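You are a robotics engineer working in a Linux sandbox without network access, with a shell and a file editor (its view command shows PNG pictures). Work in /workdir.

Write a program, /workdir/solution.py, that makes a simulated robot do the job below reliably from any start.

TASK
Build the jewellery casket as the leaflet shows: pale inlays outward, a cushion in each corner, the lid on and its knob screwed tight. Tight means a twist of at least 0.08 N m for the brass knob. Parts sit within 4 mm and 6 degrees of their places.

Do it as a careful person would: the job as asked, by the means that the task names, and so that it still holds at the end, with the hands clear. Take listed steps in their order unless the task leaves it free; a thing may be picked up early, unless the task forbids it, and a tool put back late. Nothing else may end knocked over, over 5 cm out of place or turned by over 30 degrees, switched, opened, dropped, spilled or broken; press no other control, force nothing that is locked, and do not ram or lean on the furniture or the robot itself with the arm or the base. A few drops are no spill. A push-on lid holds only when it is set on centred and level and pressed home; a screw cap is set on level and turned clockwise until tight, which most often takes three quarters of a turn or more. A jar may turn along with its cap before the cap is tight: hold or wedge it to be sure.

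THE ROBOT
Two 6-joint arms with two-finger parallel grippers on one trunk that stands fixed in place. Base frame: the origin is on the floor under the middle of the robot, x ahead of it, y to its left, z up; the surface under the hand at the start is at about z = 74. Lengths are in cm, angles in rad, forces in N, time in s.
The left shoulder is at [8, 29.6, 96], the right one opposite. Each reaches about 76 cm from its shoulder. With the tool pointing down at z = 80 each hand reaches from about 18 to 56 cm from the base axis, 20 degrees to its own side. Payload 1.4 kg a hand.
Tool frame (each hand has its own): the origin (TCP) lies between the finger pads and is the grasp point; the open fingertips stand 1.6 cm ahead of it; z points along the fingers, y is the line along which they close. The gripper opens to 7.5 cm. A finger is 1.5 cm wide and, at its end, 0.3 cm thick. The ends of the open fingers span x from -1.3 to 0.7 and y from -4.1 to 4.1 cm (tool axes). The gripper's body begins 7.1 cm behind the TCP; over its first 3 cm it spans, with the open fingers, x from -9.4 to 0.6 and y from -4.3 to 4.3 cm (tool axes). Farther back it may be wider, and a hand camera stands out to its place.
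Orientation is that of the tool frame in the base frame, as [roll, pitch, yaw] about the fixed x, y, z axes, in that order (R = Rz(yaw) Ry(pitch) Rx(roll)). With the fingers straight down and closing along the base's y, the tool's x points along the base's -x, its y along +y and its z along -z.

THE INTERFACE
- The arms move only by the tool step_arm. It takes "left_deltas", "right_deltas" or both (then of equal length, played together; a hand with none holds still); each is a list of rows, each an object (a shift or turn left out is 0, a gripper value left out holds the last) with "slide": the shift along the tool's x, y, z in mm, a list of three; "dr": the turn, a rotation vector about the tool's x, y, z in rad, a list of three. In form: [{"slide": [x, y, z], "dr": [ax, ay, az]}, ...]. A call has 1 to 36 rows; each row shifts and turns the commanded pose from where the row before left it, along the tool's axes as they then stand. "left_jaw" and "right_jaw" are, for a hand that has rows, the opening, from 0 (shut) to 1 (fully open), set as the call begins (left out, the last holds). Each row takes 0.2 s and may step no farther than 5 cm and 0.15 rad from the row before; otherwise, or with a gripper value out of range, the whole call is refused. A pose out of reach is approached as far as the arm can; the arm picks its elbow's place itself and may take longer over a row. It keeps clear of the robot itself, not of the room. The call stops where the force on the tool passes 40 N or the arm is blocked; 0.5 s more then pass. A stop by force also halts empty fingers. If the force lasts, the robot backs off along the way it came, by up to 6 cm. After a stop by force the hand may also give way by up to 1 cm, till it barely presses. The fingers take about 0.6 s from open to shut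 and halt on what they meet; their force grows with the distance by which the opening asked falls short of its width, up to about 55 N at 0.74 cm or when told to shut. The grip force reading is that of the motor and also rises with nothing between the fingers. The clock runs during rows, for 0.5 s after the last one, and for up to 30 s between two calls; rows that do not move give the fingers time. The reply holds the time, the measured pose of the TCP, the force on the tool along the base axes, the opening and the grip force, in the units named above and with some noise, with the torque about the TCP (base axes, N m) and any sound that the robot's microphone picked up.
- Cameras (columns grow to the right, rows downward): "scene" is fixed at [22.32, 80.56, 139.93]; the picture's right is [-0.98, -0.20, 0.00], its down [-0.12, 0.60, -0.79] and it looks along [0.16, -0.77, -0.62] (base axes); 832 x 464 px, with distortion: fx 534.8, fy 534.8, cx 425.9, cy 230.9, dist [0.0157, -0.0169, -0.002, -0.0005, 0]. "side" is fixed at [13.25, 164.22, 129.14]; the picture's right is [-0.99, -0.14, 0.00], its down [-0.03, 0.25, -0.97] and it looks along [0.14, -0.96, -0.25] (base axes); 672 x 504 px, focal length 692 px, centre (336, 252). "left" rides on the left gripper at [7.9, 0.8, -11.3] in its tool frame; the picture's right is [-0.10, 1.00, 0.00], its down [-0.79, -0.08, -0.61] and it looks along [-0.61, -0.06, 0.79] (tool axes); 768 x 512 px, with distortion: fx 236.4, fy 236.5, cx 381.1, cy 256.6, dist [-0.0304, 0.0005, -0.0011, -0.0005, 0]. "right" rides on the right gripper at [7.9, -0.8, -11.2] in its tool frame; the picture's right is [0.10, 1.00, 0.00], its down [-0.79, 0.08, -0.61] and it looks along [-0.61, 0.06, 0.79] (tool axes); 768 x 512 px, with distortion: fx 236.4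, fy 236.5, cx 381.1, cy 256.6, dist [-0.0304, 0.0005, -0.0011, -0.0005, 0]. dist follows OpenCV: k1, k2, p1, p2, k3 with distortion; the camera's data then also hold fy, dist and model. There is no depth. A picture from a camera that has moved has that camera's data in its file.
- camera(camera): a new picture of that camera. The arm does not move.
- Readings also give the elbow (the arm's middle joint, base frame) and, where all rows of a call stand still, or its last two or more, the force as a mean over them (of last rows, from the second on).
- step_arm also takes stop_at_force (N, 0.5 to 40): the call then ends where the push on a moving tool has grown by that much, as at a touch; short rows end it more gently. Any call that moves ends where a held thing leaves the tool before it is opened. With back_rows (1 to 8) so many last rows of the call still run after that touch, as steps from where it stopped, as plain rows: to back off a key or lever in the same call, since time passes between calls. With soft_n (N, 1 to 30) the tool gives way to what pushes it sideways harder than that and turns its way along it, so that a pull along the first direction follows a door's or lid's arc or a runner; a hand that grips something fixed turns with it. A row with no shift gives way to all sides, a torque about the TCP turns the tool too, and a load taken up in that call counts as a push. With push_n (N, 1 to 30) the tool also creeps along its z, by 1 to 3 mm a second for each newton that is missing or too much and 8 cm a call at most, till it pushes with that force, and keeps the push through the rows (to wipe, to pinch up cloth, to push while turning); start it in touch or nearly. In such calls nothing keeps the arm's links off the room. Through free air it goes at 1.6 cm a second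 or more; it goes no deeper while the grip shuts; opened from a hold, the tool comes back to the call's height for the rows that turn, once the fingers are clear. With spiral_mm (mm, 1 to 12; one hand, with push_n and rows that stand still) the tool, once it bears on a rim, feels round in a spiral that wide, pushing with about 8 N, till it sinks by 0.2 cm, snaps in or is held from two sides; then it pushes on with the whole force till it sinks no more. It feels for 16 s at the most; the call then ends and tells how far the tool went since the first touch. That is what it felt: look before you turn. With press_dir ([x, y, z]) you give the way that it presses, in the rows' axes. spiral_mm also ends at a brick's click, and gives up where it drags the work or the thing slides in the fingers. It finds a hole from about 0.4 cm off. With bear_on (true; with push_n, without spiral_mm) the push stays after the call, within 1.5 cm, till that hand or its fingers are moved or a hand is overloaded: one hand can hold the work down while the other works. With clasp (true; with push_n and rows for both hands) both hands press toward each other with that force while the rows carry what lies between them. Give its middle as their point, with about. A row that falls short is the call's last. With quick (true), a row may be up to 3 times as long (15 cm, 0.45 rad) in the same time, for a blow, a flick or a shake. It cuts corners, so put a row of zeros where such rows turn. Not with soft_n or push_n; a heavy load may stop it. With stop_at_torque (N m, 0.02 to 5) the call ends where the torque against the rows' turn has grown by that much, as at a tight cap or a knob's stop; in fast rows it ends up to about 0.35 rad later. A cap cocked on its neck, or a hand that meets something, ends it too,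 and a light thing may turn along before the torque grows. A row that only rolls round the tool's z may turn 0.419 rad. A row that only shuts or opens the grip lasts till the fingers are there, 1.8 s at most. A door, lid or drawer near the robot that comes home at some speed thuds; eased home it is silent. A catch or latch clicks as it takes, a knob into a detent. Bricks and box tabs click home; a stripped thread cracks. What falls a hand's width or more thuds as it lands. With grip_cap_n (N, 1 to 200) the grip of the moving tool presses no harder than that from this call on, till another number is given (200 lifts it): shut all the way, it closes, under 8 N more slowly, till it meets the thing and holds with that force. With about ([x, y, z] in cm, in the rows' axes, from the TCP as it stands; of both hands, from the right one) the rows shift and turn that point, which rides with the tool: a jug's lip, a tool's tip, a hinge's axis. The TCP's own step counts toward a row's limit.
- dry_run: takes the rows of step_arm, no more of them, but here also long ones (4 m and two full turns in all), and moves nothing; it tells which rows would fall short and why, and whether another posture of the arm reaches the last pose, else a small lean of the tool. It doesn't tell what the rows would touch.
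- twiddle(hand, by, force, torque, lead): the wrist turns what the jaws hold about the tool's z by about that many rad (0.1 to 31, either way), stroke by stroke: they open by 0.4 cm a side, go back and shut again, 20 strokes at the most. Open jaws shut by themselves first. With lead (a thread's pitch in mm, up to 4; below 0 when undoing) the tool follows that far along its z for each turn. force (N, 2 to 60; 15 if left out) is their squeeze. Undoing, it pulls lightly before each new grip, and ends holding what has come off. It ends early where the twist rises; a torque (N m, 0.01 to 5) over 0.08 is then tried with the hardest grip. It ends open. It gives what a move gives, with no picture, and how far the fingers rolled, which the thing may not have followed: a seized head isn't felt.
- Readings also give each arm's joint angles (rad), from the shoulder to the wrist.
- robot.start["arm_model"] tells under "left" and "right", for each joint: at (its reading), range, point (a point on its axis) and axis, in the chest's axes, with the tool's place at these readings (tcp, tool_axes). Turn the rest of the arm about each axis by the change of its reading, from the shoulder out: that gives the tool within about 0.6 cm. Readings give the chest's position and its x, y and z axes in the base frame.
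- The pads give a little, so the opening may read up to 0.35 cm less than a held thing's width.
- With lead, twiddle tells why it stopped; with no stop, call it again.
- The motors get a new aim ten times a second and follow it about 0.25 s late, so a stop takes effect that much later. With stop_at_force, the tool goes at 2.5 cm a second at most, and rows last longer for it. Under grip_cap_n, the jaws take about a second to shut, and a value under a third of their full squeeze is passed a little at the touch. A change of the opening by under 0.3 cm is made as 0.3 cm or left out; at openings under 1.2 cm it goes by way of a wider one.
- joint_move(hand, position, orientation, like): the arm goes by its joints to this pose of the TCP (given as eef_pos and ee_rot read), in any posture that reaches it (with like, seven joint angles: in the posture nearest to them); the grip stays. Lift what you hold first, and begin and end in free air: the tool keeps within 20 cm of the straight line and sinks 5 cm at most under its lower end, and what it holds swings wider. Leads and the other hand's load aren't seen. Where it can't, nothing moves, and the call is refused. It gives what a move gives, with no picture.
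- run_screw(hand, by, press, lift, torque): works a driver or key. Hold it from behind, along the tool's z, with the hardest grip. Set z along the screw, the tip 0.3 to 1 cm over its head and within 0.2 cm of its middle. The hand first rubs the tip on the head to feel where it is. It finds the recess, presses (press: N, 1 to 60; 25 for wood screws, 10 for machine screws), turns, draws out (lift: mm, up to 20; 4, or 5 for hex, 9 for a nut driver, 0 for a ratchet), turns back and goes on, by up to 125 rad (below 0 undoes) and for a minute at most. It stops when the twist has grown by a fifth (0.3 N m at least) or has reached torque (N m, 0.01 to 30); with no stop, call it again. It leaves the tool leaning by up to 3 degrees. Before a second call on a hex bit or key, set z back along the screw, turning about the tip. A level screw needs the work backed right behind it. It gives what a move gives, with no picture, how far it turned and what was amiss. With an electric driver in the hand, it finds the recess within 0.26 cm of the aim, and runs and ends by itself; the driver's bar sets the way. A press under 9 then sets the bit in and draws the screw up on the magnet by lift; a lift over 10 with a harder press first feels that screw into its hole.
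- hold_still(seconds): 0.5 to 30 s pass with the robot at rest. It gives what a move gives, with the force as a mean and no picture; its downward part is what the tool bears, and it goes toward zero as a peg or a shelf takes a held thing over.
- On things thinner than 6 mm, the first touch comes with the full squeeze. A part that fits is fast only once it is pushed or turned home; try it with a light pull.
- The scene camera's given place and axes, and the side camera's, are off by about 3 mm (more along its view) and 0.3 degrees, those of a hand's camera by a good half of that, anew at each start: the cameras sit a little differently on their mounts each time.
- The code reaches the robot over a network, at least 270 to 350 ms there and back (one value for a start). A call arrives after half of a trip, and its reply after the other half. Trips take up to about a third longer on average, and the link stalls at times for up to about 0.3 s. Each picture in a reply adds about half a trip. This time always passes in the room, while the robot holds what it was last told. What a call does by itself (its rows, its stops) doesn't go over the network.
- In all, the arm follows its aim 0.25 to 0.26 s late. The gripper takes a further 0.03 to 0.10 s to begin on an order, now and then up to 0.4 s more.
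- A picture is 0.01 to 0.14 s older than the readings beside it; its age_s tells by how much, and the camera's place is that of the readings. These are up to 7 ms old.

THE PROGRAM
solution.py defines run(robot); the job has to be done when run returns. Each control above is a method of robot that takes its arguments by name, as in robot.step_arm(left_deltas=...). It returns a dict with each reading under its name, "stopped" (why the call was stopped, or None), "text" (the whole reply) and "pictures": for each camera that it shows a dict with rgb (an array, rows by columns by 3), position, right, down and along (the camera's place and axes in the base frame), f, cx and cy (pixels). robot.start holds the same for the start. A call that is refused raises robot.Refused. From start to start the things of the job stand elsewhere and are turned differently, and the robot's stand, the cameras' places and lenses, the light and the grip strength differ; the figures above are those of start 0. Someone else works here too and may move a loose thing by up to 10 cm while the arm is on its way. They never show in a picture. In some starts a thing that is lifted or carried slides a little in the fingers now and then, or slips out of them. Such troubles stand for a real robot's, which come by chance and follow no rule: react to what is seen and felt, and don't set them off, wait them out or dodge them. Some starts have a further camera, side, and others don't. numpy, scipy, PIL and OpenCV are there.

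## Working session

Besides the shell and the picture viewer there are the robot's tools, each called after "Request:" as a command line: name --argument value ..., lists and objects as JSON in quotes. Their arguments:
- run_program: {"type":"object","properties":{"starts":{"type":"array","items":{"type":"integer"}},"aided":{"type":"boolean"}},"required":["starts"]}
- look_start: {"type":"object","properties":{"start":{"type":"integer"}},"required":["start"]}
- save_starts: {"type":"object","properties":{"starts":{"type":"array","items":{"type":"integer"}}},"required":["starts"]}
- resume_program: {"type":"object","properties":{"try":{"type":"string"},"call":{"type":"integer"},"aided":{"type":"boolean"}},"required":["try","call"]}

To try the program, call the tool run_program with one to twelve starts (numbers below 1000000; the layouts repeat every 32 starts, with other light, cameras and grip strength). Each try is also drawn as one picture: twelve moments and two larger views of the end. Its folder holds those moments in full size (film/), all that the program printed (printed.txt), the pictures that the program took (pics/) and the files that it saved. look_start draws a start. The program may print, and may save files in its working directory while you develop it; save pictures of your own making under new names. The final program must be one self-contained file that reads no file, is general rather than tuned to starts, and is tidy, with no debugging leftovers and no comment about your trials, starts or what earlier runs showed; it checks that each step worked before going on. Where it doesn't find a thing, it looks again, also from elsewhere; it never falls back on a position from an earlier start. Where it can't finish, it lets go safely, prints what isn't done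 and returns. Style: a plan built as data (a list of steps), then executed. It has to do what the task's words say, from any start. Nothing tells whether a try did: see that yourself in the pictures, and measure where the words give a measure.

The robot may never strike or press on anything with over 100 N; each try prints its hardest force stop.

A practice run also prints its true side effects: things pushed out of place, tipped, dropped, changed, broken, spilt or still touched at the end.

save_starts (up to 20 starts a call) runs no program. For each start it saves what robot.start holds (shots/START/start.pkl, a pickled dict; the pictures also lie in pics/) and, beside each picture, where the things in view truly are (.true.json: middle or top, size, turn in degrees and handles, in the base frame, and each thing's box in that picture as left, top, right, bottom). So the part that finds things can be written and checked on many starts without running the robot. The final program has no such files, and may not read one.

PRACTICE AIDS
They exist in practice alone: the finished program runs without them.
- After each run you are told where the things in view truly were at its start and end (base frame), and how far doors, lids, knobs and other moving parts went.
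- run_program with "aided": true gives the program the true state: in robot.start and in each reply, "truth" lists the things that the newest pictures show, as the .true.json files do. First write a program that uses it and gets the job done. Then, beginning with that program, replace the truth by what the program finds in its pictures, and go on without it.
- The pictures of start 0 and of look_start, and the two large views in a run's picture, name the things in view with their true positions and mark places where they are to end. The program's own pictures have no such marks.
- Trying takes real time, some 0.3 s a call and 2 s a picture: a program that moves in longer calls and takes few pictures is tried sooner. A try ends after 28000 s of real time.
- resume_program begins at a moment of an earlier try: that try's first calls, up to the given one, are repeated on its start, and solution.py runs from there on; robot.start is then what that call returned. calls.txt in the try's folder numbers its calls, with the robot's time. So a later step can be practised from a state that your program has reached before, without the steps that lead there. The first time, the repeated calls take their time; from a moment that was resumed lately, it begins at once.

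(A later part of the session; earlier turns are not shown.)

```bash
cd /workdir; cat src/job.py src/room.py src/solid.py
```

```text
from work import *

# ---------------------------------------------------------------- the job

# What is done, to which part, and to how many of it: the leaflet's steps in their order, with the mat slid
# within easy reach once the posts stand, and slid back at the end.
PLAN = [('secure', 'post', 4), ('clear', 'mat', 1), ('draw', 'mat', 1), ('fit', 'post', 4),
        ('fit', 'long panel', 2), ('fit', 'short panel', 2), ('fit', 'long divider', 1), ('fit', 'cross divider', 2),
        ('fit', 'cushion', 4), ('fit', 'lid', 1), ('fit', 'knob', 1), ('tighten', 'knob', 1),
        ('fit', 'lid with knob', 1), ('push_back', 'mat', 1)]
# The actions that only make the others easier: the job goes on if one of them fails.
AIDS = ('secure', 'clear', 'draw')
# Where each hand looks over its side of the bench from: x, y from the base, z, yaw and pitch.
LOOKOUTS = np.array([(-14, 22, 98, 0, 0), (-9, 24, 93, -75, 0), (-14, 4, 94, 15, 10), (-6, 2, 92, -60, 5)])
# How they are varied from one survey to the next.
ELSEWHERE = np.array([(0, 0, 0, 0, 0), (5, 8, -1, 20, 10), (-4, -3, 2, -20, -5)])
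# How much trouble one step may take before it is given up.
PATIENCE = 8


class Job:
    def __init__(self, robot):
        self.robot, self.world, self.hands, self.busy = robot, None, [], []
        self.surveys, self.troubled = 0, None

    def begin(self):
        """Finds the bench and everything on it."""
        for _ in range(3):
            S = find_bench(View(self.robot.camera(camera='scene')['pictures']['scene']))
            if S is not None:
                break
        else:
            raise Trouble('the mat is not found')
        self.world = World(S)
        self.hands = [Hand(self.robot, side, self.world) for side in ('left', 'right')]
        self.busy = list(self.hands)
        views = self.survey()
        self.world.bodies.append(find_leaflet(S, views, self.world.bodies))
        self.search(views)

    def use(self, hand):
        """Gets every other hand out of the way."""
        for other in self.busy:
            if other is not hand:
                other.travel(frame((27, other.sense * 47, 100), downward(other.sense * 0.3)), 88)
        self.busy = [hand] if hand else []

    def survey(self):
        """Pictures of the whole bench, from the fixed camera and from both hands."""
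        world = self.world
        self.use(None)
        views = [self.hands[0].overview()]
        for hand in self.hands[::-1]:
            self.use(hand)
            for x, y, z, yaw, pitch in LOOKOUTS + ELSEWHERE[self.surveys % len(ELSEWHERE)]:
                place = (np.clip(world.S[0, 3] + x, 30, 44), world.S[1, 3] + hand.sense * y, z)
                with suppress(Unreachable):
                    hand.travel(hand.raised(frame(place, downward(hand.sense * yaw * DEG, pitch * DEG))), 88)
                    views.append(hand.look())
        self.surveys += 1
        return [view for view in views if view.sure]

    def search(self, views):
        """Looks in the views for the strewn parts whose places are not known."""
        world = self.world
        for name, count in STREWN.items():
            missing = count - sum(b.name == name for b in world.bodies)
            if missing:
                world.bodies += find_loose(world.S, views, world.bodies, name, KINDS[name].shape, missing)

    def find_all(self, *names):
        """Searches the bench anew if the place of any strewn part of these names is not known."""
        if any(sum(b.name == name for b in self.world.bodies) < STREWN.get(name, 0) for name in names):
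            self.search(self.survey())

    def miss(self, name):
        """Forgets what was known of the loose parts of that name, and searches the bench anew."""
        for body in self.world.loose(name):
            body.barred = []
            if name in STREWN:
                self.world.bodies.remove(body)
        self.search(self.survey())
        raise Missing(f'no {name} is found that a hand can bring to its place')

    def make(self, move):
        """Carries a move out, with a second go at placing a part that is still in the hand."""
        note('move', move.hand.side, move.body.middle(), move.target[:3, 3], move.final, move.body.skew / DEG, 'tool', Rotation.from_matrix((move.target @ move.pinch)[:3, :3] @ DOWN).as_euler('xyz') / DEG)  # dev
        self.use(move.hand)
        try:
            pick(move.hand, move.body, move.pinch)
            try:
                place(move)
            except Trouble as trouble:
                if isinstance(trouble, Unreachable) or not move.hand.held:
                    raise
                note('TROUBLE (again)', trouble)  # dev
                move.hand.rise()
                place(move)
        except Unreachable:
            move.body.barred.append((move.hand, move.pinch))
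            raise

    def fit(self, name, count):
        """Brings one part of that name into its seat, or nearer to it; true once so many are seated."""
        if len(self.world.fitted(name)) >= count:
            return True
        checkpoint(self, name)  # dev
        self.find_all(name)
        self.make(choose(self.hands, self.world.loose(name)) or self.miss(name))

    def secure(self, name, count):
        """Seats one part that would topple on the sliding mat; true once no more can be seated as the mat lies."""
        checkpoint(self, name)  # dev
        self.find_all(name)
        move = choose(self.hands, self.world.loose(name))
        return not move or self.make(move)

    def clear(self, *_):
        """Takes one part out of the way that the mat will slide; true once that way is clear."""
        world = self.world
        if working_shift(world).any():
            self.find_all(*STREWN)
        bodies = in_the_way(world, working_shift(world))
        if not bodies:
            return True
        checkpoint(self, bodies[0].name)  # dev
        self.make(next(filter(None, (shelve(self.hands, body) for body in bodies)), None) or self.miss(bodies[0].name))

    def slide(self, shift):
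        """Slides the mat, and searches anew for things that lay against it or may have toppled."""
        world = self.world
        checkpoint(self, 'mat')  # dev
        hand, T = best_haul(self.hands, shift)
        self.use(hand)
        before = world.S
        unsteady = world.loose('post') + [b for b in world.loose('cushion') if not world.rides(b) and b.T[2, 2] < 0.99]
        try:
            haul(hand, T, shift)
        finally:
            self.use(None)
            track_bench(hand, (T + world.S - before)[:3, 3])
        world.bodies = [b for b in world.bodies if b not in unsteady]
        if unsteady:
            self.search(self.survey())

    def draw(self, *_):
        """Draws the mat within easy reach of both hands; true once it is there, or if its way is not clear."""
        shift = working_shift(self.world)
        return not shift.any() or in_the_way(self.world, shift) or self.slide(shift)

    def push_back(self, *_):
        """Pushes the mat back, all but a little way that keeps it off the leaflet; true once it is there."""
        way = apply(self.world.table.T, MAT_MIDDLE) - apply(self.world.S, MAT_MIDDLE)
        return np.linalg.norm(way) < 3.3 or self.slide(way - 1.5 * X)

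    def tighten(self, name, count):
        """Screws the knob tight, from when on it is one part with the lid."""
        if not self.fit(name, count):
            return False
        checkpoint(self, 'tighten')  # dev
        (lid,), (knob,) = self.world.fitted('lid'), self.world.fitted(name)
        hand, *stroke = best_stroke(self.hands, knob)
        self.use(hand)
        try:
            screw(hand, knob, *stroke)
        finally:
            hand.set_jaw(3.8)
        hand.rise()
        self.world.bodies.remove(knob)
        lid.name = 'lid with knob'
        check_lid(hand, lid)
        return True

    def recover(self):
        """Gets the hands clear and empty, if there has been a trouble."""
        for hand in self.busy if self.troubled else ():
            if not hand.held and hand.squeeze > 3:
                hand.set_jaw(hand.gap + 1.2)
            hand.rise()
            if hand.held:
                put_down(hand)
        self.troubled = None

    def carry_out(self, action, name, count):
        """Works at a step of the plan till it is done, starting afresh after each trouble."""
        patience = PATIENCE / (1 + (action in AIDS))
        while patience > 0:
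            try:
                self.recover()
                if getattr(self, action)(name, count):
                    return
                patience -= 0.2
            except Trouble as trouble:
                note('TROUBLE', trouble)  # dev
                self.troubled, patience = trouble, patience - trouble.weight
        if action not in AIDS:
            raise self.troubled or Trouble(f'the {name} takes too many moves')

    def withdraw(self):
        """Sets down whatever is still held, leaves the mat where it was, and takes the hands away from the work."""
        for action in self.recover, lambda: self.world and self.carry_out(*PLAN[-1]), lambda: self.use(None):
            with suppress(Trouble, self.robot.Refused):
                action()


def run(robot):
    robot = Spy(robot)  # dev
    job, steps = Job(robot), list(PLAN)
    try:
        if restore(job, robot): Job.begin = lambda self: None  # dev
        job.begin()
        while steps:
            job.carry_out(*steps[0])
            steps.pop(0)
        note('DONE')  # dev
    except (Trouble, robot.Refused) as trouble:
        note('GIVEUP', trouble)  # dev
        job.troubled = trouble
        print(f'Stopped, since {trouble}. Not done:', ', '.join(f'{action} {name}' for action, name, _ in steps))
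    except Exception:  # dev
        import traceback; note('CRASH', traceback.format_exc().replace('\n', ' | ')[-700:])  # dev
    finally:
        job.withdraw()
        robot.save()  # dev
from find import *
from arm import *

# ---------------------------------------------------------------- room for the hand

# The gripper's plate, its body, the camera and the camera's bracket, in the tool frame.
HOUSING = np.array([box((-9.4, 0.8), 5, (-10.1, -5.7))[:2], box((-8.4, 0.8), 4, (-20, -10))[:2],
                    box((5.7, 10.1), 3, (-13.5, -9.1))[:2], box((0, 8), 2, (-13, -10.5))[:2]])
# The points of the hand that the controller keeps away from the robot's own body.
GUARDED = np.array([(9.4, 0, -11.3), (7.9, 0, -15), (-8.6, 0, -11), *grid((-9.4, 0), (-5.2, 5.2), (-4.3,)),
                    *grid((0,), (-3.5, 3.5), (1.5,))])


def hand_corners(gap):
    """The outermost points of the hand, in the tool frame."""
    fingers = [grid(s[1:3], side * (gap / 2 + s[3:]), s[:1]) for s in FINGER for side in (-1, 1)]
    return np.vstack(fingers + [grid(*bounds.T) for bounds in HOUSING])


def outside(excess):
    """Signed distance from a box, given how far points lie beyond it along each axis."""
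    return np.linalg.norm(np.maximum(excess, 0), axis=-1) + np.minimum(excess.max(-1), 0)


def hand_distance(P, shut, wide):
    """How far points in the tool frame are from the hand while its gap goes from shut to wide."""
    x, y, z = P[:, 0], np.abs(P[:, 1]), P[:, 2]
    least, most, inner, outer = (np.interp(-z, -FINGER[:, 0], column) for column in FINGER.T[1:])
    excess = np.stack([np.maximum(0.7 * (least - x), x - most), np.maximum(z - FINGER[0, 0], FINGER[-1, 0] - z),
                       np.maximum(shut / 2 + inner - y, y - wide / 2 - outer)], 1)
    housing = np.maximum(HOUSING[:, :1] - P, P - HOUSING[:, 1:])
    return np.minimum(outside(excess), 0.6 * outside(housing).min(0))


def body_distance(T):
    """About how far a hand at T is from being held back by the platform or an arm's foot."""
    x, y, z = apply(T, GUARDED).T
    return min(outside(np.c_[x - 17.1, np.abs(y) - 46, z - 86.2]).min(),
               outside(np.c_[np.hypot(x - 6, np.abs(y) - 30) - 6.7, z - 103]).min())


class World:
    """What is known of the bench and of the things on it."""

    def __init__(self, S):
        self.S, self.bodies = S, [*kit_as_laid_out(S), Body('platform', PLATFORM, np.eye(4))]
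        self.table, self.bench = self.bodies[:2]
        self.hands, self.scene, self.doubted = [], None, []

    def parts(self):
        return [b for b in self.bodies if b.name not in ('table', 'bench', 'platform', 'leaflet')]

    def rides(self, body):
        """Whether a part stands safely on the mat."""
        x, y, _ = apply(inv(self.S), body.middle())
        return apply(body.T, body.shape.P)[:, 2].min() > MAT_Z - 0.5 and MAT_X[0] + 0.9 < x < MAT_X[1] and abs(y) < MAT_Y - 0.3

    def move_bench(self, S):
        """Takes note that the mat has come to lie at S, with all that rides on it."""
        for body in filter(self.rides, self.parts()):
            body.T, body.barred = S @ inv(self.S) @ body.T, []
            body.seat = None if body.seat is None else S @ inv(self.S) @ body.seat
        self.S = self.bench.T = S

    def loose(self, name):
        return [b for b in self.bodies if b.name == name and b.seat is None]

    def fitted(self, name):
        return [b for b in self.bodies if b.name == name and b.seat is not None]

    def ceiling(self):
        """A height at which a hand passes over all the parts that stand about."""
        parts = [b for b in self.parts() if all(b is not hand.held for hand in self.hands)]
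        return 1.6 + max([RIM_Z] + [b.T[2, 3] + b.shape.bounds[1, 2] + 0.8 * (b.shape is LID) + 1.8 * (b.name == 'lid with knob')
                                    for b in parts if b.T[2, 2] > 0.5])

    def cloud(self, about, without=(), within=25):
        """Points on whatever stands near a place."""
        P = np.vstack([apply(b.T, b.shape.P) for b in self.bodies if b not in without])
        return P[(np.linalg.norm(P[:, :2] - about[:2], axis=1) < within) & (P[:, 2] > TABLE_Z + 0.5)]

    def room(self, T, shut, wide, cloud):
        """The least distance of the hand from things as it comes straight down to T, and from the ground."""
        corners = apply(T, hand_corners(wide))
        lo, hi = corners.min(0) - 1.2, corners.max(0) + 1.2
        cloud = cloud[(cloud > lo).all(1) & (cloud[:, :2] < hi[:2]).all(1)]
        P = np.vstack([apply(inv(T), cloud[cloud[:, 2] - lift > lo[2]] - lift * Z) for lift in (0, 1.2, 2.4, 3.6, 5)])
        return hand_distance(P, shut, wide).min(initial=1.2), (corners[:, 2] - ground(self.S, corners)).min()
from geom import *

# ---------------------------------------------------------------- solids made of boxes

AIR, TABLE, BEECH, FELT, WALNUT, VELVET, MAPLE, BRASS, PAPER, STEEL, UNKNOWN = range(11)
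COLOURS = np.array([(1, 1, 1), (215, 185, 125), (215, 170, 105), (75, 110, 75), (115, 72, 42),
                    (145, 45, 52), (220, 190, 125), (190, 150, 50), (215, 200, 180), (70, 70, 72),
                    (190, 170, 150)], float)


def box(x, y, z, material=AIR):
    """Each extent is a half width about zero or a pair of bounds."""
    spans = np.array([(-a, a) if np.isscalar(a) else sorted(a) for a in (x, y, z)], float)
    return spans[:, 0], spans[:, 1], material


def cut(solid, *voids):
    """The boxes that are left of a box once the voids are taken out of it."""
    boxes = [solid]
    for void_lo, void_hi, _ in voids:
        left = []
        for lo, hi, material in boxes:
            if (np.minimum(hi, void_hi) - np.maximum(lo, void_lo) <= 1e-6).any():
                left.append((lo, hi, material))
                continue
            for a in (2, 0, 1):
                axis = np.arange(3) == a
                if void_lo[a] > lo[a] + 1e-6:
                    left.append((lo, np.where(axis, void_lo, hi), material))
                    lo = np.where(axis, void_lo, lo)
                if void_hi[a] < hi[a] - 1e-6:
                    left.append((np.where(axis, void_hi, lo), hi, material))
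                    hi = np.where(axis, void_hi, hi)
        boxes = left
    return boxes


def turned(profile, squareness=2.):
    """Points on rings (radius, height) about z; they are circles, or rounded squares if squarer."""
    way = np.stack([f(np.arange(40) * np.pi / 20) for f in (np.cos, np.sin)], 1)
    way /= np.linalg.norm(way, squareness, axis=1)[:, None]
    return np.vstack([np.c_[radius * way, np.full(40, z)] for radius, z in profile])


class Shape:
    """A union of boxes, with sample points (P) and directions (D) along its edges.

    A round thing also has skins: points on its convex pieces, whose outline is what pictures show of it.
    """

    def __init__(self, boxes, spacing=0.5, skins=()):
        self.skins = skins
        self.lo, self.hi, self.mat = (np.array(column) for column in zip(*boxes))
        self.bounds, self.volume = np.array([self.lo.min(0), self.hi.max(0)]), (self.hi - self.lo).prod(1).sum()
        points, axes = [], []
        for lo, size in zip(self.lo, self.hi - self.lo):
            for a in np.flatnonzero((size > 0.12) & (size < 100)):
                n = int(max(1, round(min(size[a] / spacing, 1.7 * (size[a] / spacing) ** 0.75))))
                points.append(lo + size * np.roll(grid((np.arange(n) + 0.5) / n, (0, 1), (0, 1)), a, 1))
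                axes += [a] * 4 * n
        P, A, E = np.vstack(points), np.array(axes), np.eye(3)
        around = np.sort([self.material(P + 0.02 * (u * E[(A + 1) % 3] + v * E[(A + 2) % 3]))
                          for u in (-1, 1) for v in (-1, 1)], 0)
        air = (around == AIR).sum(0)
        keep = np.flatnonzero((air == 1) | (air == 3) | ((air == 2) & (around[2] != around[3])))
        keep = keep[np.unique(np.round(2 * P[keep] / spacing + 0.13), axis=0, return_index=True)[1]]
        self.P, self.D = (np.vstack(skins), None) if skins else (P[keep], E[A[keep]])

    def material(self, P):
        inside = ((P[:, None] > self.lo) & (P[:, None] < self.hi)).all(2)
        return np.where(inside.any(1), self.mat[::-1][inside[:, ::-1].argmax(1)], AIR)

    def cast(self, origin, rays):
        """The rays that hit, with the length, material and face axis of each hit."""
        k = 1 / np.where(np.abs(rays) < 1e-9, 1e-9, rays).T
        a, b = (self.bounds - origin)[:, :, None] * k
        near = np.flatnonzero(np.minimum(a, b).max(0) < np.maximum(a, b).min(0))
        k = k[:, near]
        best, mat, axis = np.full(len(near), np.inf), np.zeros(len(near), int), np.zeros(len(near), int)
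        for lo, hi, material in zip(self.lo - origin, self.hi - origin, self.mat) if len(near) else ():
            a, b = lo[:, None] * k, hi[:, None] * k
            enter = np.minimum(a, b)
            t = enter.max(0)
            hit = np.flatnonzero((t < np.maximum(a, b).min(0)) & (t > 0) & (t < best + 1e-4))
            best[hit], mat[hit], axis[hit] = t[hit], material, enter[:, hit].argmax(0)
        ok = np.isfinite(best)
        return near[ok], best[ok], mat[ok], axis[ok]


class Body:
    """A named shape at a pose T in the base frame; a firm one may serve as a landmark."""

    def __init__(self, name, shape, T, firm=False):
        self.name, self.shape, self.T, self.firm = name, shape, T, firm
        self.seat, self.merit, self.grooves = None, 0, np.zeros(3)
        self.barred, self.skew, self.endwise = [], 0, False

    def middle(self):
        return apply(self.T, self.shape.bounds.mean(0))


def cast(bodies, origin, rays):
    """For each ray: length to the first hit, its material, the body's number and the normal."""
    n = len(rays)
    length, mat, who, normal = np.full(n, 1e4), np.full(n, UNKNOWN), np.full(n, -1), np.zeros((n, 3))
    for j, body in enumerate(bodies):
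        R = body.T[:3, :3]
        local = rays @ R
        hits = body.shape.cast((origin - body.T[:3, 3]) @ R, local)
        nearer = hits[1] < length[hits[0]]
        i, t, material, axis = (column[nearer] for column in hits)
        length[i], mat[i], who[i] = t, material, j
        normal[i] = -np.sign(local[i, axis])[:, None] * R.T[axis]
    return length, mat, who, normal
```

```bash
cd /workdir; cat src/find.py src/kit.py
```

```text
from itertools import islice, product
from see import *

# ---------------------------------------------------------------- finding things

STREWN = {'cushion': 4, 'knob': 1, 'post': 4}


def kit_as_laid_out(S):
    """The bench at S with the panels and dividers in their rack and the lid on its rest."""
    names = ('long panel',) * 2 + ('short panel',) * 2 + ('long divider',) + ('cross divider',) * 2
    racked = [Body(name, shape, S @ frame((RACK_X - k * RACK_PITCH, RACK_Y, MAT_Z)), True)
              for k, (name, shape) in enumerate(zip(names, RACKED))]
    return [Body('table', TABLE_TOP, S), Body('bench', BENCH, S, True), *racked, Body('lid', LID, S @ frame(LID_REST), True)]


def find_bench(view):
    """The bench frame as a fixed camera sees it, or None."""
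    ground = np.c_[grid(np.arange(-26, 18, 1.5), np.arange(-42, 43, 1.5))]
    length, mat, _, _ = cast(kit_as_laid_out(np.eye(4)), 1e3 * Z, np.c_[ground, np.full(len(ground), MAT_Z - 1e3)])
    P = np.c_[ground, 1e3 + length * (MAT_Z - 1e3)]
    want = np.stack([np.select([mat == FELT, mat == TABLE], [1, -1], -0.3),
                     np.select([mat == VELVET, mat == WALNUT], [6, -3], 0)], 1)
    maps = cv2.GaussianBlur(felt_and_velvet(view), (0, 0), 2)
    maps = np.pad(maps[1:-1, 1:-1], ((1, 1), (1, 1), (0, 0))).astype(np.float32)

    def pose(x):
        return frame((x[0], x[1], 0), rz(x[2]))

    def score(x):
        return (view.sample(view.project(apply(pose(x), P))[None], maps)[0] * want).sum()

    best = max(grid(np.arange(30, 72, 2.5), np.arange(-25, 26, 2.5), (-0.15, 0, 0.15)), key=score)
    for step in (1, 0.5, 0.2):
        best = max(best + grid(*[np.arange(-2, 3) * step * unit_ for unit_ in (1, 1, 0.04)]), key=score)
    bodies = kit_as_laid_out(pose(best))
    view.T = view.told
    share, count = align(view, [view], bodies, bodies[1:], [1, 1, 1, 0.01, 0.01, 0.01], (10, 6, 3, 2))
    S = view.told @ inv(view.T) @ pose(best)
    eye = view.told[:3, 3]
    centre = eye + (apply(S, MAT_Z * Z) - eye) * (MAT_Z - eye[2]) / (apply(S, MAT_Z * Z) - eye)[2]
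    return pose((*centre[:2], heading(S))) if share > 0.45 and count > 200 else None


def ramp(x, zero, one):
    return np.clip((x - zero) / (one - zero), 0, 1)


def ground(S, P):
    """Height of the table, the mat or the casket's base under points."""
    x, y, _ = apply(inv(S), P).T
    on_mat = (x > MAT_X[0]) & (x < MAT_X[1]) & (np.abs(y) < MAT_Y)
    return np.select([(np.abs(x) < 7.2) & (np.abs(y) < 9.6), on_mat], [FLOOR_Z, MAT_Z], TABLE_Z)


def flat_level(S, P):
    """The height at which a cushion with its middle at P lies flat; None if it may lean on an edge there."""
    inner, outer = (ground(S, P + turned([(radius, 0)])) for radius in (0.9, 2.7))
    return inner.min() if inner.min() == outer.max() else None


def clues(view, bodies):
    """At half size: how far each pixel speaks for an unknown post, cushion, knob or paper, and its known depth."""
    h, w = view.h // 2, view.w // 2
    uv = grid(np.arange(h), np.arange(w))[:, ::-1] * 2 + 0.5
    free = ~view.mask[:2 * h:2, :2 * w:2]
    depth, mat = np.zeros((h, w), np.float32), np.full((h, w), UNKNOWN)
    depth[free], hit, _, normal = cast(bodies, view.T[:3, 3], view.rays(uv[free.ravel()]))
    mat[free] = np.where(np.isin(hit, (BEECH, MAPLE)) & (normal[:, 2] < 0.5) | (hit == STEEL), WALNUT, hit)
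    level = np.log(cv2.resize(view.rgb[:2 * h, :2 * w], (w, h), interpolation=cv2.INTER_AREA) + 8.)
    if (mat == FELT).sum() < 200:
        return np.zeros((h, w, 5), np.float32)
    level -= np.median(level[mat == FELT], 0)
    red, yellow, light = level[..., 0] - level[..., 1], level[..., 1] - level[..., 2], level.mean(2)

    def near(*materials):
        return cv2.dilate(np.isin(mat, materials).astype(np.uint8), np.ones((3, 3)))

    velvet = ramp(red - yellow, 0.6, 0.9)
    dark = np.maximum(ramp(light - 1.5 * red, -0.45, -0.85), 1 - near(TABLE, BEECH, MAPLE, PAPER, UNKNOWN))
    brass = ramp(yellow - 0.8 * red + 0.15 * np.minimum(light + 0.3, 0), 0.03, 0.2) * ramp(red, 0.05, 0.15)
    walnut = ramp(red, 0.1, 0.22) * ramp(red + yellow, 0.1, 0.25) * (1 - velvet) * dark
    walnut *= 1 - brass * ramp(light, -0.8, -0.4)
    paper = ramp(yellow + red, 0.2, 0.08) * ramp(red, 0.05, 0.1) * ramp(light, -0.6, -0.3)
    # Walnut may gleam, so what is darker than the table or the paper behind it is no sign against a post.
    bare = np.maximum(ramp(light, 0.05, 0.4), 1 - near(TABLE, PAPER))
    maps = [match * (1 - near(material)) * (1 - 0.3 * near(PAPER, UNKNOWN)) - (1 - match) * doubt for match, material, doubt
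            in ((walnut, WALNUT, bare), (velvet, VELVET, 1), (brass, BRASS, 0.4), (paper, UNKNOWN, 1))]
    return np.dstack([*maps, depth]).astype(np.float32)


def support(sights, P, kind):
    """From -1 to 1: how well the views agree that the points are filled by that kind of thing."""
    flat, total, weight = P.reshape(-1, 3), 0, 0.8
    for view, maps in sights:
        C = apply(inv(view.T), flat)
        u, v = np.round((view.pixels(C).T - 0.5) / 2).astype(int)
        inside = (u >= 0) & (v >= 0) & (u < maps.shape[1]) & (v < maps.shape[0]) & (np.abs(C[:, 0]) < 2 * C[:, 2])
        found = maps[v * inside, u * inside]
        seen = inside & (found[:, -1] > C[:, 2] - 0.3)
        total, weight = total + found[:, kind] * seen, weight + seen * np.maximum(np.abs(found[:, kind]), 0.3)
    return (total / weight).reshape(P.shape[:-1])


def find_leaflet(S, views, bodies):
    """The leaflet, where its lower part shows as paper against the table."""
    sights = [(view, clues(view, bodies)) for view in views]
    sheet = grid((0,), np.arange(-20, 21, 2.), (0.4, 1, 2, 4, 7, 10))

    def pose(x):
        return S @ frame((x[0], x[1], TABLE_Z), rz(x[2]) @ ry(LEAFLET_LEAN))

    def best_of(options):
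        return options[support(sights, np.array([apply(pose(x), points) for x in options]), 3).dot(weight).argmax()]

    around = np.vstack([grid((0,), (-23, -22, 22, 23), (0.4, 1, 2, 4, 7, 10)),
                        grid((-1, -2), np.arange(-20, 21, 2.), (0,)) @ ry(LEAFLET_LEAN)])
    points, weight = np.vstack([sheet, around]), np.r_[np.ones(len(sheet)), -np.ones(len(around))]
    best = best_of(grid(np.arange(13, 28, 1.), np.arange(-21, 22, 3.), np.arange(-0.4, 0.41, 0.05)))
    for step in (1, 0.4):
        best = best_of(best + grid(*[np.arange(-3, 4) * step * scale for scale in (0.6, 1.2, 0.03)]))
    return Body('leaflet', LEAFLET, pose(best))


def candidates(S, sights, bodies, name):
    """Yields the likeliest poses of unknown things of that name, each with a score."""
    cell, heights = 0.3, np.arange(0.8, 6, 0.7)
    table = next(b.T for b in bodies if b.name == 'table')
    area = grid((TABLE_EDGE - 1, 24), (-48, 48), (0,))
    lo, hi = np.sort(np.vstack([area, apply(inv(S) @ table, area)]), 0)[[0, -1]]
    xs, ys = np.arange(max(lo[0], 16.6 - S[0, 3]), hi[0], cell), np.arange(lo[1], hi[1], cell)
    P = apply(S, grid(xs, ys, (0,)))
    P[:, 2] = ground(S, P)
    P, layers = P.reshape(len(xs), len(ys), 3), {}

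    def filled(points, least=-1):
        """For each place on the ground, the mean support at these points about it."""
        total = 0
        for x, y, z in points:
            k = np.abs(heights - z).argmin()
            if k not in layers:
                layer = support(sights, P + heights[k] * Z, ('post', 'cushion', 'knob').index(name))
                for leaflet in (b for b in bodies if b.name == 'leaflet'):
                    behind, along, _ = np.moveaxis(apply(inv(leaflet.T), P + heights[k] * Z), -1, 0)
                    layer[(behind > -0.5) & (np.abs(along) < 21)] = -0.3
                layers[k] = np.pad(cv2.blur(layer.astype(np.float32), (3, 3)), 16)
            i, j = 16 + round(x / cell), 16 + round(y / cell)
            total = total + layers[k][i:i + len(xs), j:j + len(ys)].clip(least)
        return total / len(points)

    if name == 'post':
        poses = [np.eye(4)] + [frame(z * Z, rz(yaw) @ ry(tilt * DEG)) @ frame(-3.3 * Z)
                               for z, tilt in ((POST_HALF, 90), (1.9, 90), (2.5, 60))
                               for yaw in np.arange(12 if tilt == 90 else 24) * np.pi / 12]
        core, around = grid((0,), (0,), (1.5, 2.5, 3.5, 4.5, 5.5)), grid((0,), (-1.9, 1.9), (1.5, 3.5, 5.5))
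        scores = [np.minimum(filled(apply(T, core[:3])), filled(apply(T, core[2:]))) - 0.1 * (T[2, 3] > 1 or T[2, 2] > 0.1)
                  - filled(np.vstack([apply(T, around), apply(T, around @ rz(np.pi / 2))[3:]]), 0) for T in poses]
        scores[0] += 0.2
    else:
        inner, outer, levels = (1.5, 3.6, (0.8, 2.2)) if name == 'cushion' else (0.8, 2.4, (1.5, 2.2))
        poses = [np.eye(4)]
        scores = [filled(turned([(r, z) for r in (inner / 2, inner) for z in levels])[::5])
                  - filled(turned([(outer, z) for z in levels])[::4], 0)]
    borne = (apply(inv(table), P)[..., 0] > TABLE_EDGE + 0.3) | (P[..., 2] > TABLE_Z)
    scores = np.array([cv2.GaussianBlur(score, (0, 0), 1) for score in scores]) * borne
    while scores.max() > 0.05:
        k, i, j = np.unravel_index(scores.argmax(), scores.shape)
        yield frame(P[i, j], S[:3, :3]) @ poses[k], scores.max()
        reach = {'post': 3.4 if k else 2, 'cushion': 3.8, 'knob': 2.5}[name]
        scores[:, np.linalg.norm(P - P[i, j], axis=2) < reach] = 0


def overlaps(body, others):
    """Whether the core of a body would lie inside, right against or under any of the others."""
    bounds = body.shape.bounds
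    core = apply(body.T, bounds.mean(0) + grid(*[(-0.3, 0, 0.3)] * 3) * np.maximum(bounds[1] - bounds[0], 2.4))
    inside = any((b.shape.material(apply(inv(b.T), core)) != AIR).mean() > 0.2 for b in others)
    sky = body.middle() + 100 * Z
    return inside or (cast(others, sky, core[core[:, 2] > body.middle()[2] - 0.01] - sky)[0] < 1).mean() > 0.2


def grounded(S, body):
    """Whether a body reaches down to the ground."""
    P = apply(body.T, body.shape.P)
    return (P[:, 2] - ground(S, P)).min() < 0.9


def upright(T):
    return T[2, 2] > 0.9


def fallen(body):
    return body.name == 'post' and not upright(body.T)


def resting_poses(S, body):
    """The ways that a thing which was only roughly found may lie."""
    T = body.T
    if fallen(body):
        along, middle = unit(T[:3, 2] * (1, 1, 0)), body.middle()
        levels = np.unique(ground(S, middle + turned([(1.2, 0)])))
        lifts = (0, 0.15, 0.35, 0.6) if apply(inv(S), middle)[0] > MAT_X[1] else (0,)
        return [T] + [frame((*middle[:2], level + POST_HALF + 2.1 * lift), rz(np.arctan2(way[1], way[0]) + yaw) @ ry(np.pi / 2 - lift))
                      @ frame(-POST_TALL / 2 * Z) for level, way, yaw, lift in product(levels, (along, -along), (-0.1, 0, 0.1), lifts)
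                      if lift < 0.2 or way[0] > 0.5]
    rim = apply(T, turned([(3.2, 0)]))
    if body.name != 'cushion':
        return [frame((*T[:2, 3], z), T[:3, :3]) @ frame(R=rz(a)) for z in set(ground(S, (rim + T[:3, 3]) / 2))
                for a in (np.arange(4) * np.pi / 8 if body.name == 'post' else (0,))]
    fall = ((ground(S, rim).mean() - ground(S, rim))[:, None] * (rim - T[:3, 3])).sum(0)
    leans = [T]
    if fall.any():
        leans.append(frame(np.r_[T[:2, 3], 74.8], expm(0.4 * unit(np.cross(Z, fall))) @ T[:3, :3]))
    return [lean @ frame(R=rz(a)) for lean in leans for a in np.arange(5) * np.pi / 10]


def turn_by_grooves(post, views, bodies, evidence):
    """Turns a post about its axis by quarters till its grooves are where the views have uneven faces.

    The evidence from earlier views is a vector toward the grooved faces; the post keeps the sum in its own frame.
    """
    across, others = (-0.66, 0.66, -0.24, 0, 0.24), [b for b in bodies if b is not post]
    patches = [(grid((-POST_HALF,), across, np.arange(2, 5.8, 0.6)), -X), (grid((-0.74, -0.66), across, (POST_TALL,)), Z)]
    turns = [post.T @ frame(R=rz(k * np.pi / 2)) for k in range(4)]
    for T, view, (patch, normal) in product(turns, views, patches):
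        P, eye = apply(T, patch), view.T[:3, 3]
        facing = unit(eye - P.mean(0)) @ T[:3, :3] @ normal
        if facing > 0.2 and view.shows(P).all() and (cast(others, eye, P - eye)[0] > 1).all():
            uv, rim = view.project(P), np.abs(patch[:, 1]) > 0.5
            tones = tone(view.sample(uv[None])[0])
            middle = [tones[patch[:, 1] == a].mean(0) - tones[rim].mean(0) for a in across[2:]]
            size = np.linalg.norm(uv[patch[:, 1] == across[0]] - uv[patch[:, 1] == across[1]], axis=1).mean()
            uneven = ramp(np.linalg.norm(middle, axis=1).mean(), 0.02, 0.25) - 0.25
            evidence = evidence - ramp(size, 3, 15) * facing * uneven * T[:3, 0]
    post.T = min(turns, key=lambda T: evidence @ T[:3, :2] @ (1, 1))
    post.grooves = (evidence @ post.T[:3, :3]).clip(-1, 0) * (1, 1, 0)


def onto_button(cushion, view, bodies, reach=1.0):
    """Shifts a cushion in the plane of its top till its brass button is where a view has it; tells whether it has."""
    top = grid(*[np.arange(-reach, reach + 0.01, 0.05)] * 2, (CUSHION_TALL + 0.14,))
    rings = turned([(0.08, 0), (0.17, 0), (0.62, 0)])[::5]
    P, eye = apply(cushion.T, top), view.T[:3, 3]
    top = top[view.shows(P) & (cast([b for b in bodies if b is not cushion], eye, P - eye)[0] > 1)]
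    if not len(top):
        return False
    colours = np.log(view.sample(view.project(apply(cushion.T, top[:, None] + rings))) + 8)
    pallor = colours[..., 1] - colours[..., 0]
    contrast = pallor[:, :16].mean(1) - np.sort(pallor[:, 16:], 1)[:, -2]
    weight = (contrast - 0.6 * contrast.max()).clip(0) * (np.linalg.norm(top - top[contrast.argmax()], axis=1) < 0.4)
    note('button', contrast.max(), 10 * top[contrast.argmax(), :2])  # dev
    if contrast.max() > 0.25:
        cushion.T = cushion.T @ frame(weight @ top * (1, 1, 0) / weight.sum())
    return contrast.max() > 0.25


def scatter(span, step=0.15):
    return grid(*[np.arange(-span, span + 0.01, step)] * 2, (0,))


def stand_on_ground(S, body, views, bodies, sigma):
    """Finds whether a thing that stands near the edge of the mat is on it or beside it."""
    T, fits = body.T, []
    if set(ground(S, T[:3, 3] + turned([(1.5, 0)]))) == {TABLE_Z, MAT_Z}:
        for level in TABLE_Z, MAT_Z:
            best_fit(body, views, bodies, [frame((*T[:2, 3], level), T[:3, :3])], scatter(1.35), sigma)
            borne = level in ground(S, body.T[:3, 3] + turned([(0.15, 0)]))
            fits.append((borne, agreement(body, views, bodies)[0][0], body.T))
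        note('levels', [(f[0], round(f[1]), apply(inv(S), f[2][:3, 3])) for f in fits])  # dev
        body.T = max(fits, key=lambda fit: fit[:2])[2]


def refine(S, body, views, bodies, starts=None, span=0.3):
    """Fits a strewn thing to the views, from the best of some poses and of shifts within a span."""
    views = [view for view in views if view.shows(apply(body.T, grid(*body.shape.bounds.T))).any()]
    sigma = {'post': [0.4, 0.4, 0.03, 0.004, 0.004, 0.3] if upright(body.T) else [0.3, 0.3, 0.5, 0.12, 0.12, 0.05],
             'cushion': [0.5, 0.5, 0.3, 0.2, 0.2, 0.3], 'knob': [0.4, 0.4, 0.03, 0.02, 0.02, 0.01]}[body.name]
    evidence = body.T[:3, :3] @ body.grooves
    best_fit(body, views, bodies, starts or [body.T], scatter(span), sigma, 5)
    if body.name != 'cushion' and upright(body.T):
        stand_on_ground(S, body, views, bodies, sigma)
    if body.name == 'post':
        turn_by_grooves(body, views, bodies, evidence)
        align(body, views, bodies, [body], sigma, (2,))
    if body.name == 'cushion':
        level = flat_level(S, body.middle())
        if level:
            flat = [frame((*body.middle()[:2], level), rz(heading(body.T) + turn)) for turn in (-0.3, 0, 0.3)]
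            best_fit(body, views, bodies, flat, scatter(0.9), [0.3, 0.3, 0.01, 0.003, 0.003, 0.3], 2)
    body.merit = merit(body, views, bodies)


def find_loose(S, views, bodies, name, shape, count):
    """Up to so many things of that name that the views show and that are not among the bodies yet."""
    sights, found = [(view, clues(view, bodies)) for view in views], []
    for T, score in islice(candidates(S, sights, bodies, name), 2 * count + 7):
        body = Body(name, shape, T)
        if score < 0.1 or len(found) >= count and score + 0.8 < found[count - 1][0]:
            break
        known = bodies + [b for _, b in found]
        refine(S, body, views, known + [body], resting_poses(S, body), 1.35)
        note('candidate', name, score, body.merit, body.grooves, apply(inv(S), body.middle()), body.T[2, 2], grounded(S, body), overlaps(body, known))  # dev
        if body.merit > 0.04 and grounded(S, body) and not overlaps(body, known):
            found = sorted(found + [(score + 2.5 * body.merit, body)], key=lambda f: -f[0])
    return [body for _, body in found[:count]]
from solid import *

# ---------------------------------------------------------------- the kit
# The bench frame has its origin on the floor under the middle of the casket's base.

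TABLE_Z, MAT_Z, FLOOR_Z, RIM_Z = 74.0, 75.1, 76.7, 81.7
TABLE_EDGE, MAT_X, MAT_Y = -24.7, (-20.5, 11.5), 37.0
HOLE_X, HOLE_Y, SLOT_Y = 5.6, 8.0, 2.6
POST_HALF, POST_TALL, TENON_TALL = 0.89, 6.25, 1.25
PANEL_HALF, PANEL_TALL, DIVIDER_HALF, DIVIDER_TALL = 0.35, 5.0, 0.2, 3.4
STRIP_X, STRIP_Z, STRIP_HOLES = -15.5, 76.4, (-7.5, -2.0, 3.5, 9.0)
RACK_X, RACK_PITCH, RACK_Y, RACK_Z = 8.4, 4.3, 24.5, 76.08
LID_REST, LID_PLUG, LID_TOP, STUD_TOP = (3.7, -25.0, 76.5), 0.62, 1.28, 2.0
CUSHION_TALL = 2.8
CORNERS = ((1, 1), (-1, 1), (-1, -1), (1, -1))


def panel_shape(half_length, grooves):
    """Lies along y with its inlay facing -x and its origin in the middle of its lower edge."""
    voids = [box((0.06, 1), (y - 0.255, y + 0.255), 9) for y in grooves]
    return Shape(cut(box(PANEL_HALF, half_length, (0, PANEL_TALL), WALNUT), *voids)
                 + [box((-PANEL_HALF, -0.3), half_length - 1.58, (1.76, 3.27), MAPLE)])


def divider_shape(half_length, slots, slot_z):
    voids = [box(1, (y - 0.255, y + 0.255), slot_z) for y in slots]
    return Shape(cut(box(DIVIDER_HALF, half_length, (0, DIVIDER_TALL), MAPLE), *voids))


# A post has its origin at the tip of its tenon and its grooves in the faces toward -x and -y.
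POST = Shape(cut(box(POST_HALF, POST_HALF, (TENON_TALL, POST_TALL), WALNUT),
                 box((-2, -0.5), 0.4, 9), box(0.4, (-2, -0.5), 9))
             + [box(0.43, 0.43, (0, TENON_TALL), WALNUT)], 0.3)
LONG_PANEL = panel_shape(7.44, (-SLOT_Y, SLOT_Y))
SHORT_PANEL = panel_shape(5.04, (0,))
LONG_DIVIDER = divider_shape(7.88, (-SLOT_Y, SLOT_Y), (1.67, 9))
CROSS_DIVIDER = divider_shape(5.48, (0,), (-9, 1.73))
RACKED = (LONG_PANEL, LONG_PANEL, SHORT_PANEL, SHORT_PANEL, LONG_DIVIDER, CROSS_DIVIDER, CROSS_DIVIDER)
LID = Shape([box(4.6, 7.0, (0, LID_PLUG), WALNUT), box(6.76, 9.19, (LID_PLUG, LID_TOP), WALNUT),
             box(4.21, 6.6, (LID_TOP - 0.05, LID_TOP), MAPLE)])
CUSHION = Shape([box(*half, (0, CUSHION_TALL), VELVET) for half in ((2.1, 1.1), (1.1, 2.1), (1.75, 1.75))],
                skins=[turned([(2.05, 0), (2.17, 0.3), (2.17, 2.55), (2.0, 2.85)], 3.3)])
KNOB = Shape([box(*half, (1.3, 2.5), BRASS) for half in ((1.15, 0.55), (0.55, 1.15), (0.9, 0.9))]
             + [box(0.55, 0.55, (0, 1.3), BRASS)],
             skins=[turned([(1.22, 1.32), (1.22, 2.24), (0.85, 2.6), (0.36, 2.85)]), turned([(0.7, 0), (0.7, 1.32)])])
# The leaflet has its origin in the middle of its lower edge and leans back toward +x.
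LEAFLET = Shape([box((0, 2), 21.2, (0, 30.5), PAPER)], 0.2)
LEAFLET_LEAN = 28 * DEG
# The shelf that the robot's arms stand on, in the base frame.
PLATFORM = Shape([box((-8, 16.5), 46, (80, 85.3), STEEL)], 0.4)


def bench_shape():
    """The mat, and what is fixed on it: base, cleats, holed strip and rack."""
    boxes = [box(MAT_X, MAT_Y, (TABLE_Z, 75.03), BEECH),
             box((MAT_X[0] + 0.74, MAT_X[1] - 0.74), MAT_Y - 0.73, (74.5, 75.15), FELT)]
    holes = [box((a * HOLE_X - 0.47, a * HOLE_X + 0.47), (b * HOLE_Y - 0.47, b * HOLE_Y + 0.47), 99)
             for a, b in CORNERS]
    boxes += cut(box(7.19, 9.59, (MAT_Z, FLOOR_Z), WALNUT), *holes)
    boxes.append(box(5.0, 6.9, (FLOOR_Z - 0.1, FLOOR_Z), VELVET))
    for a in (-1, 1):
        boxes += [box((a * 7.27, a * 8.25), 4.99, (MAT_Z, 75.87), BEECH),
                  box(3.49, (a * 9.67, a * 10.65), (MAT_Z, 75.87), BEECH)]
    holes = [box((STRIP_X - 0.48, STRIP_X + 0.48), (y - 0.48, y + 0.48), 99) for y in STRIP_HOLES]
    boxes += cut(box((STRIP_X - 1.41, STRIP_X + 1.41), (-8.91, 10.41), (MAT_Z, STRIP_Z), BEECH), *holes)
    for k, shape in enumerate(RACKED):
        middle, half = np.array([RACK_X - k * RACK_PITCH, RACK_Y]), shape.bounds[1, :2]
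        outer, inner = half + (0.54, 0.6), half + 0.05
        boxes += cut(box(*zip(middle - outer, middle + outer), (MAT_Z, RACK_Z), BEECH),
                     box(*zip(middle - inner, middle + inner), 99))
    return Shape(boxes)


BENCH = bench_shape()
# The table, in the frame in which the bench is first found.
TABLE_TOP = Shape([box((TABLE_EDGE, 150), 150, (70, TABLE_Z), TABLE)])
```

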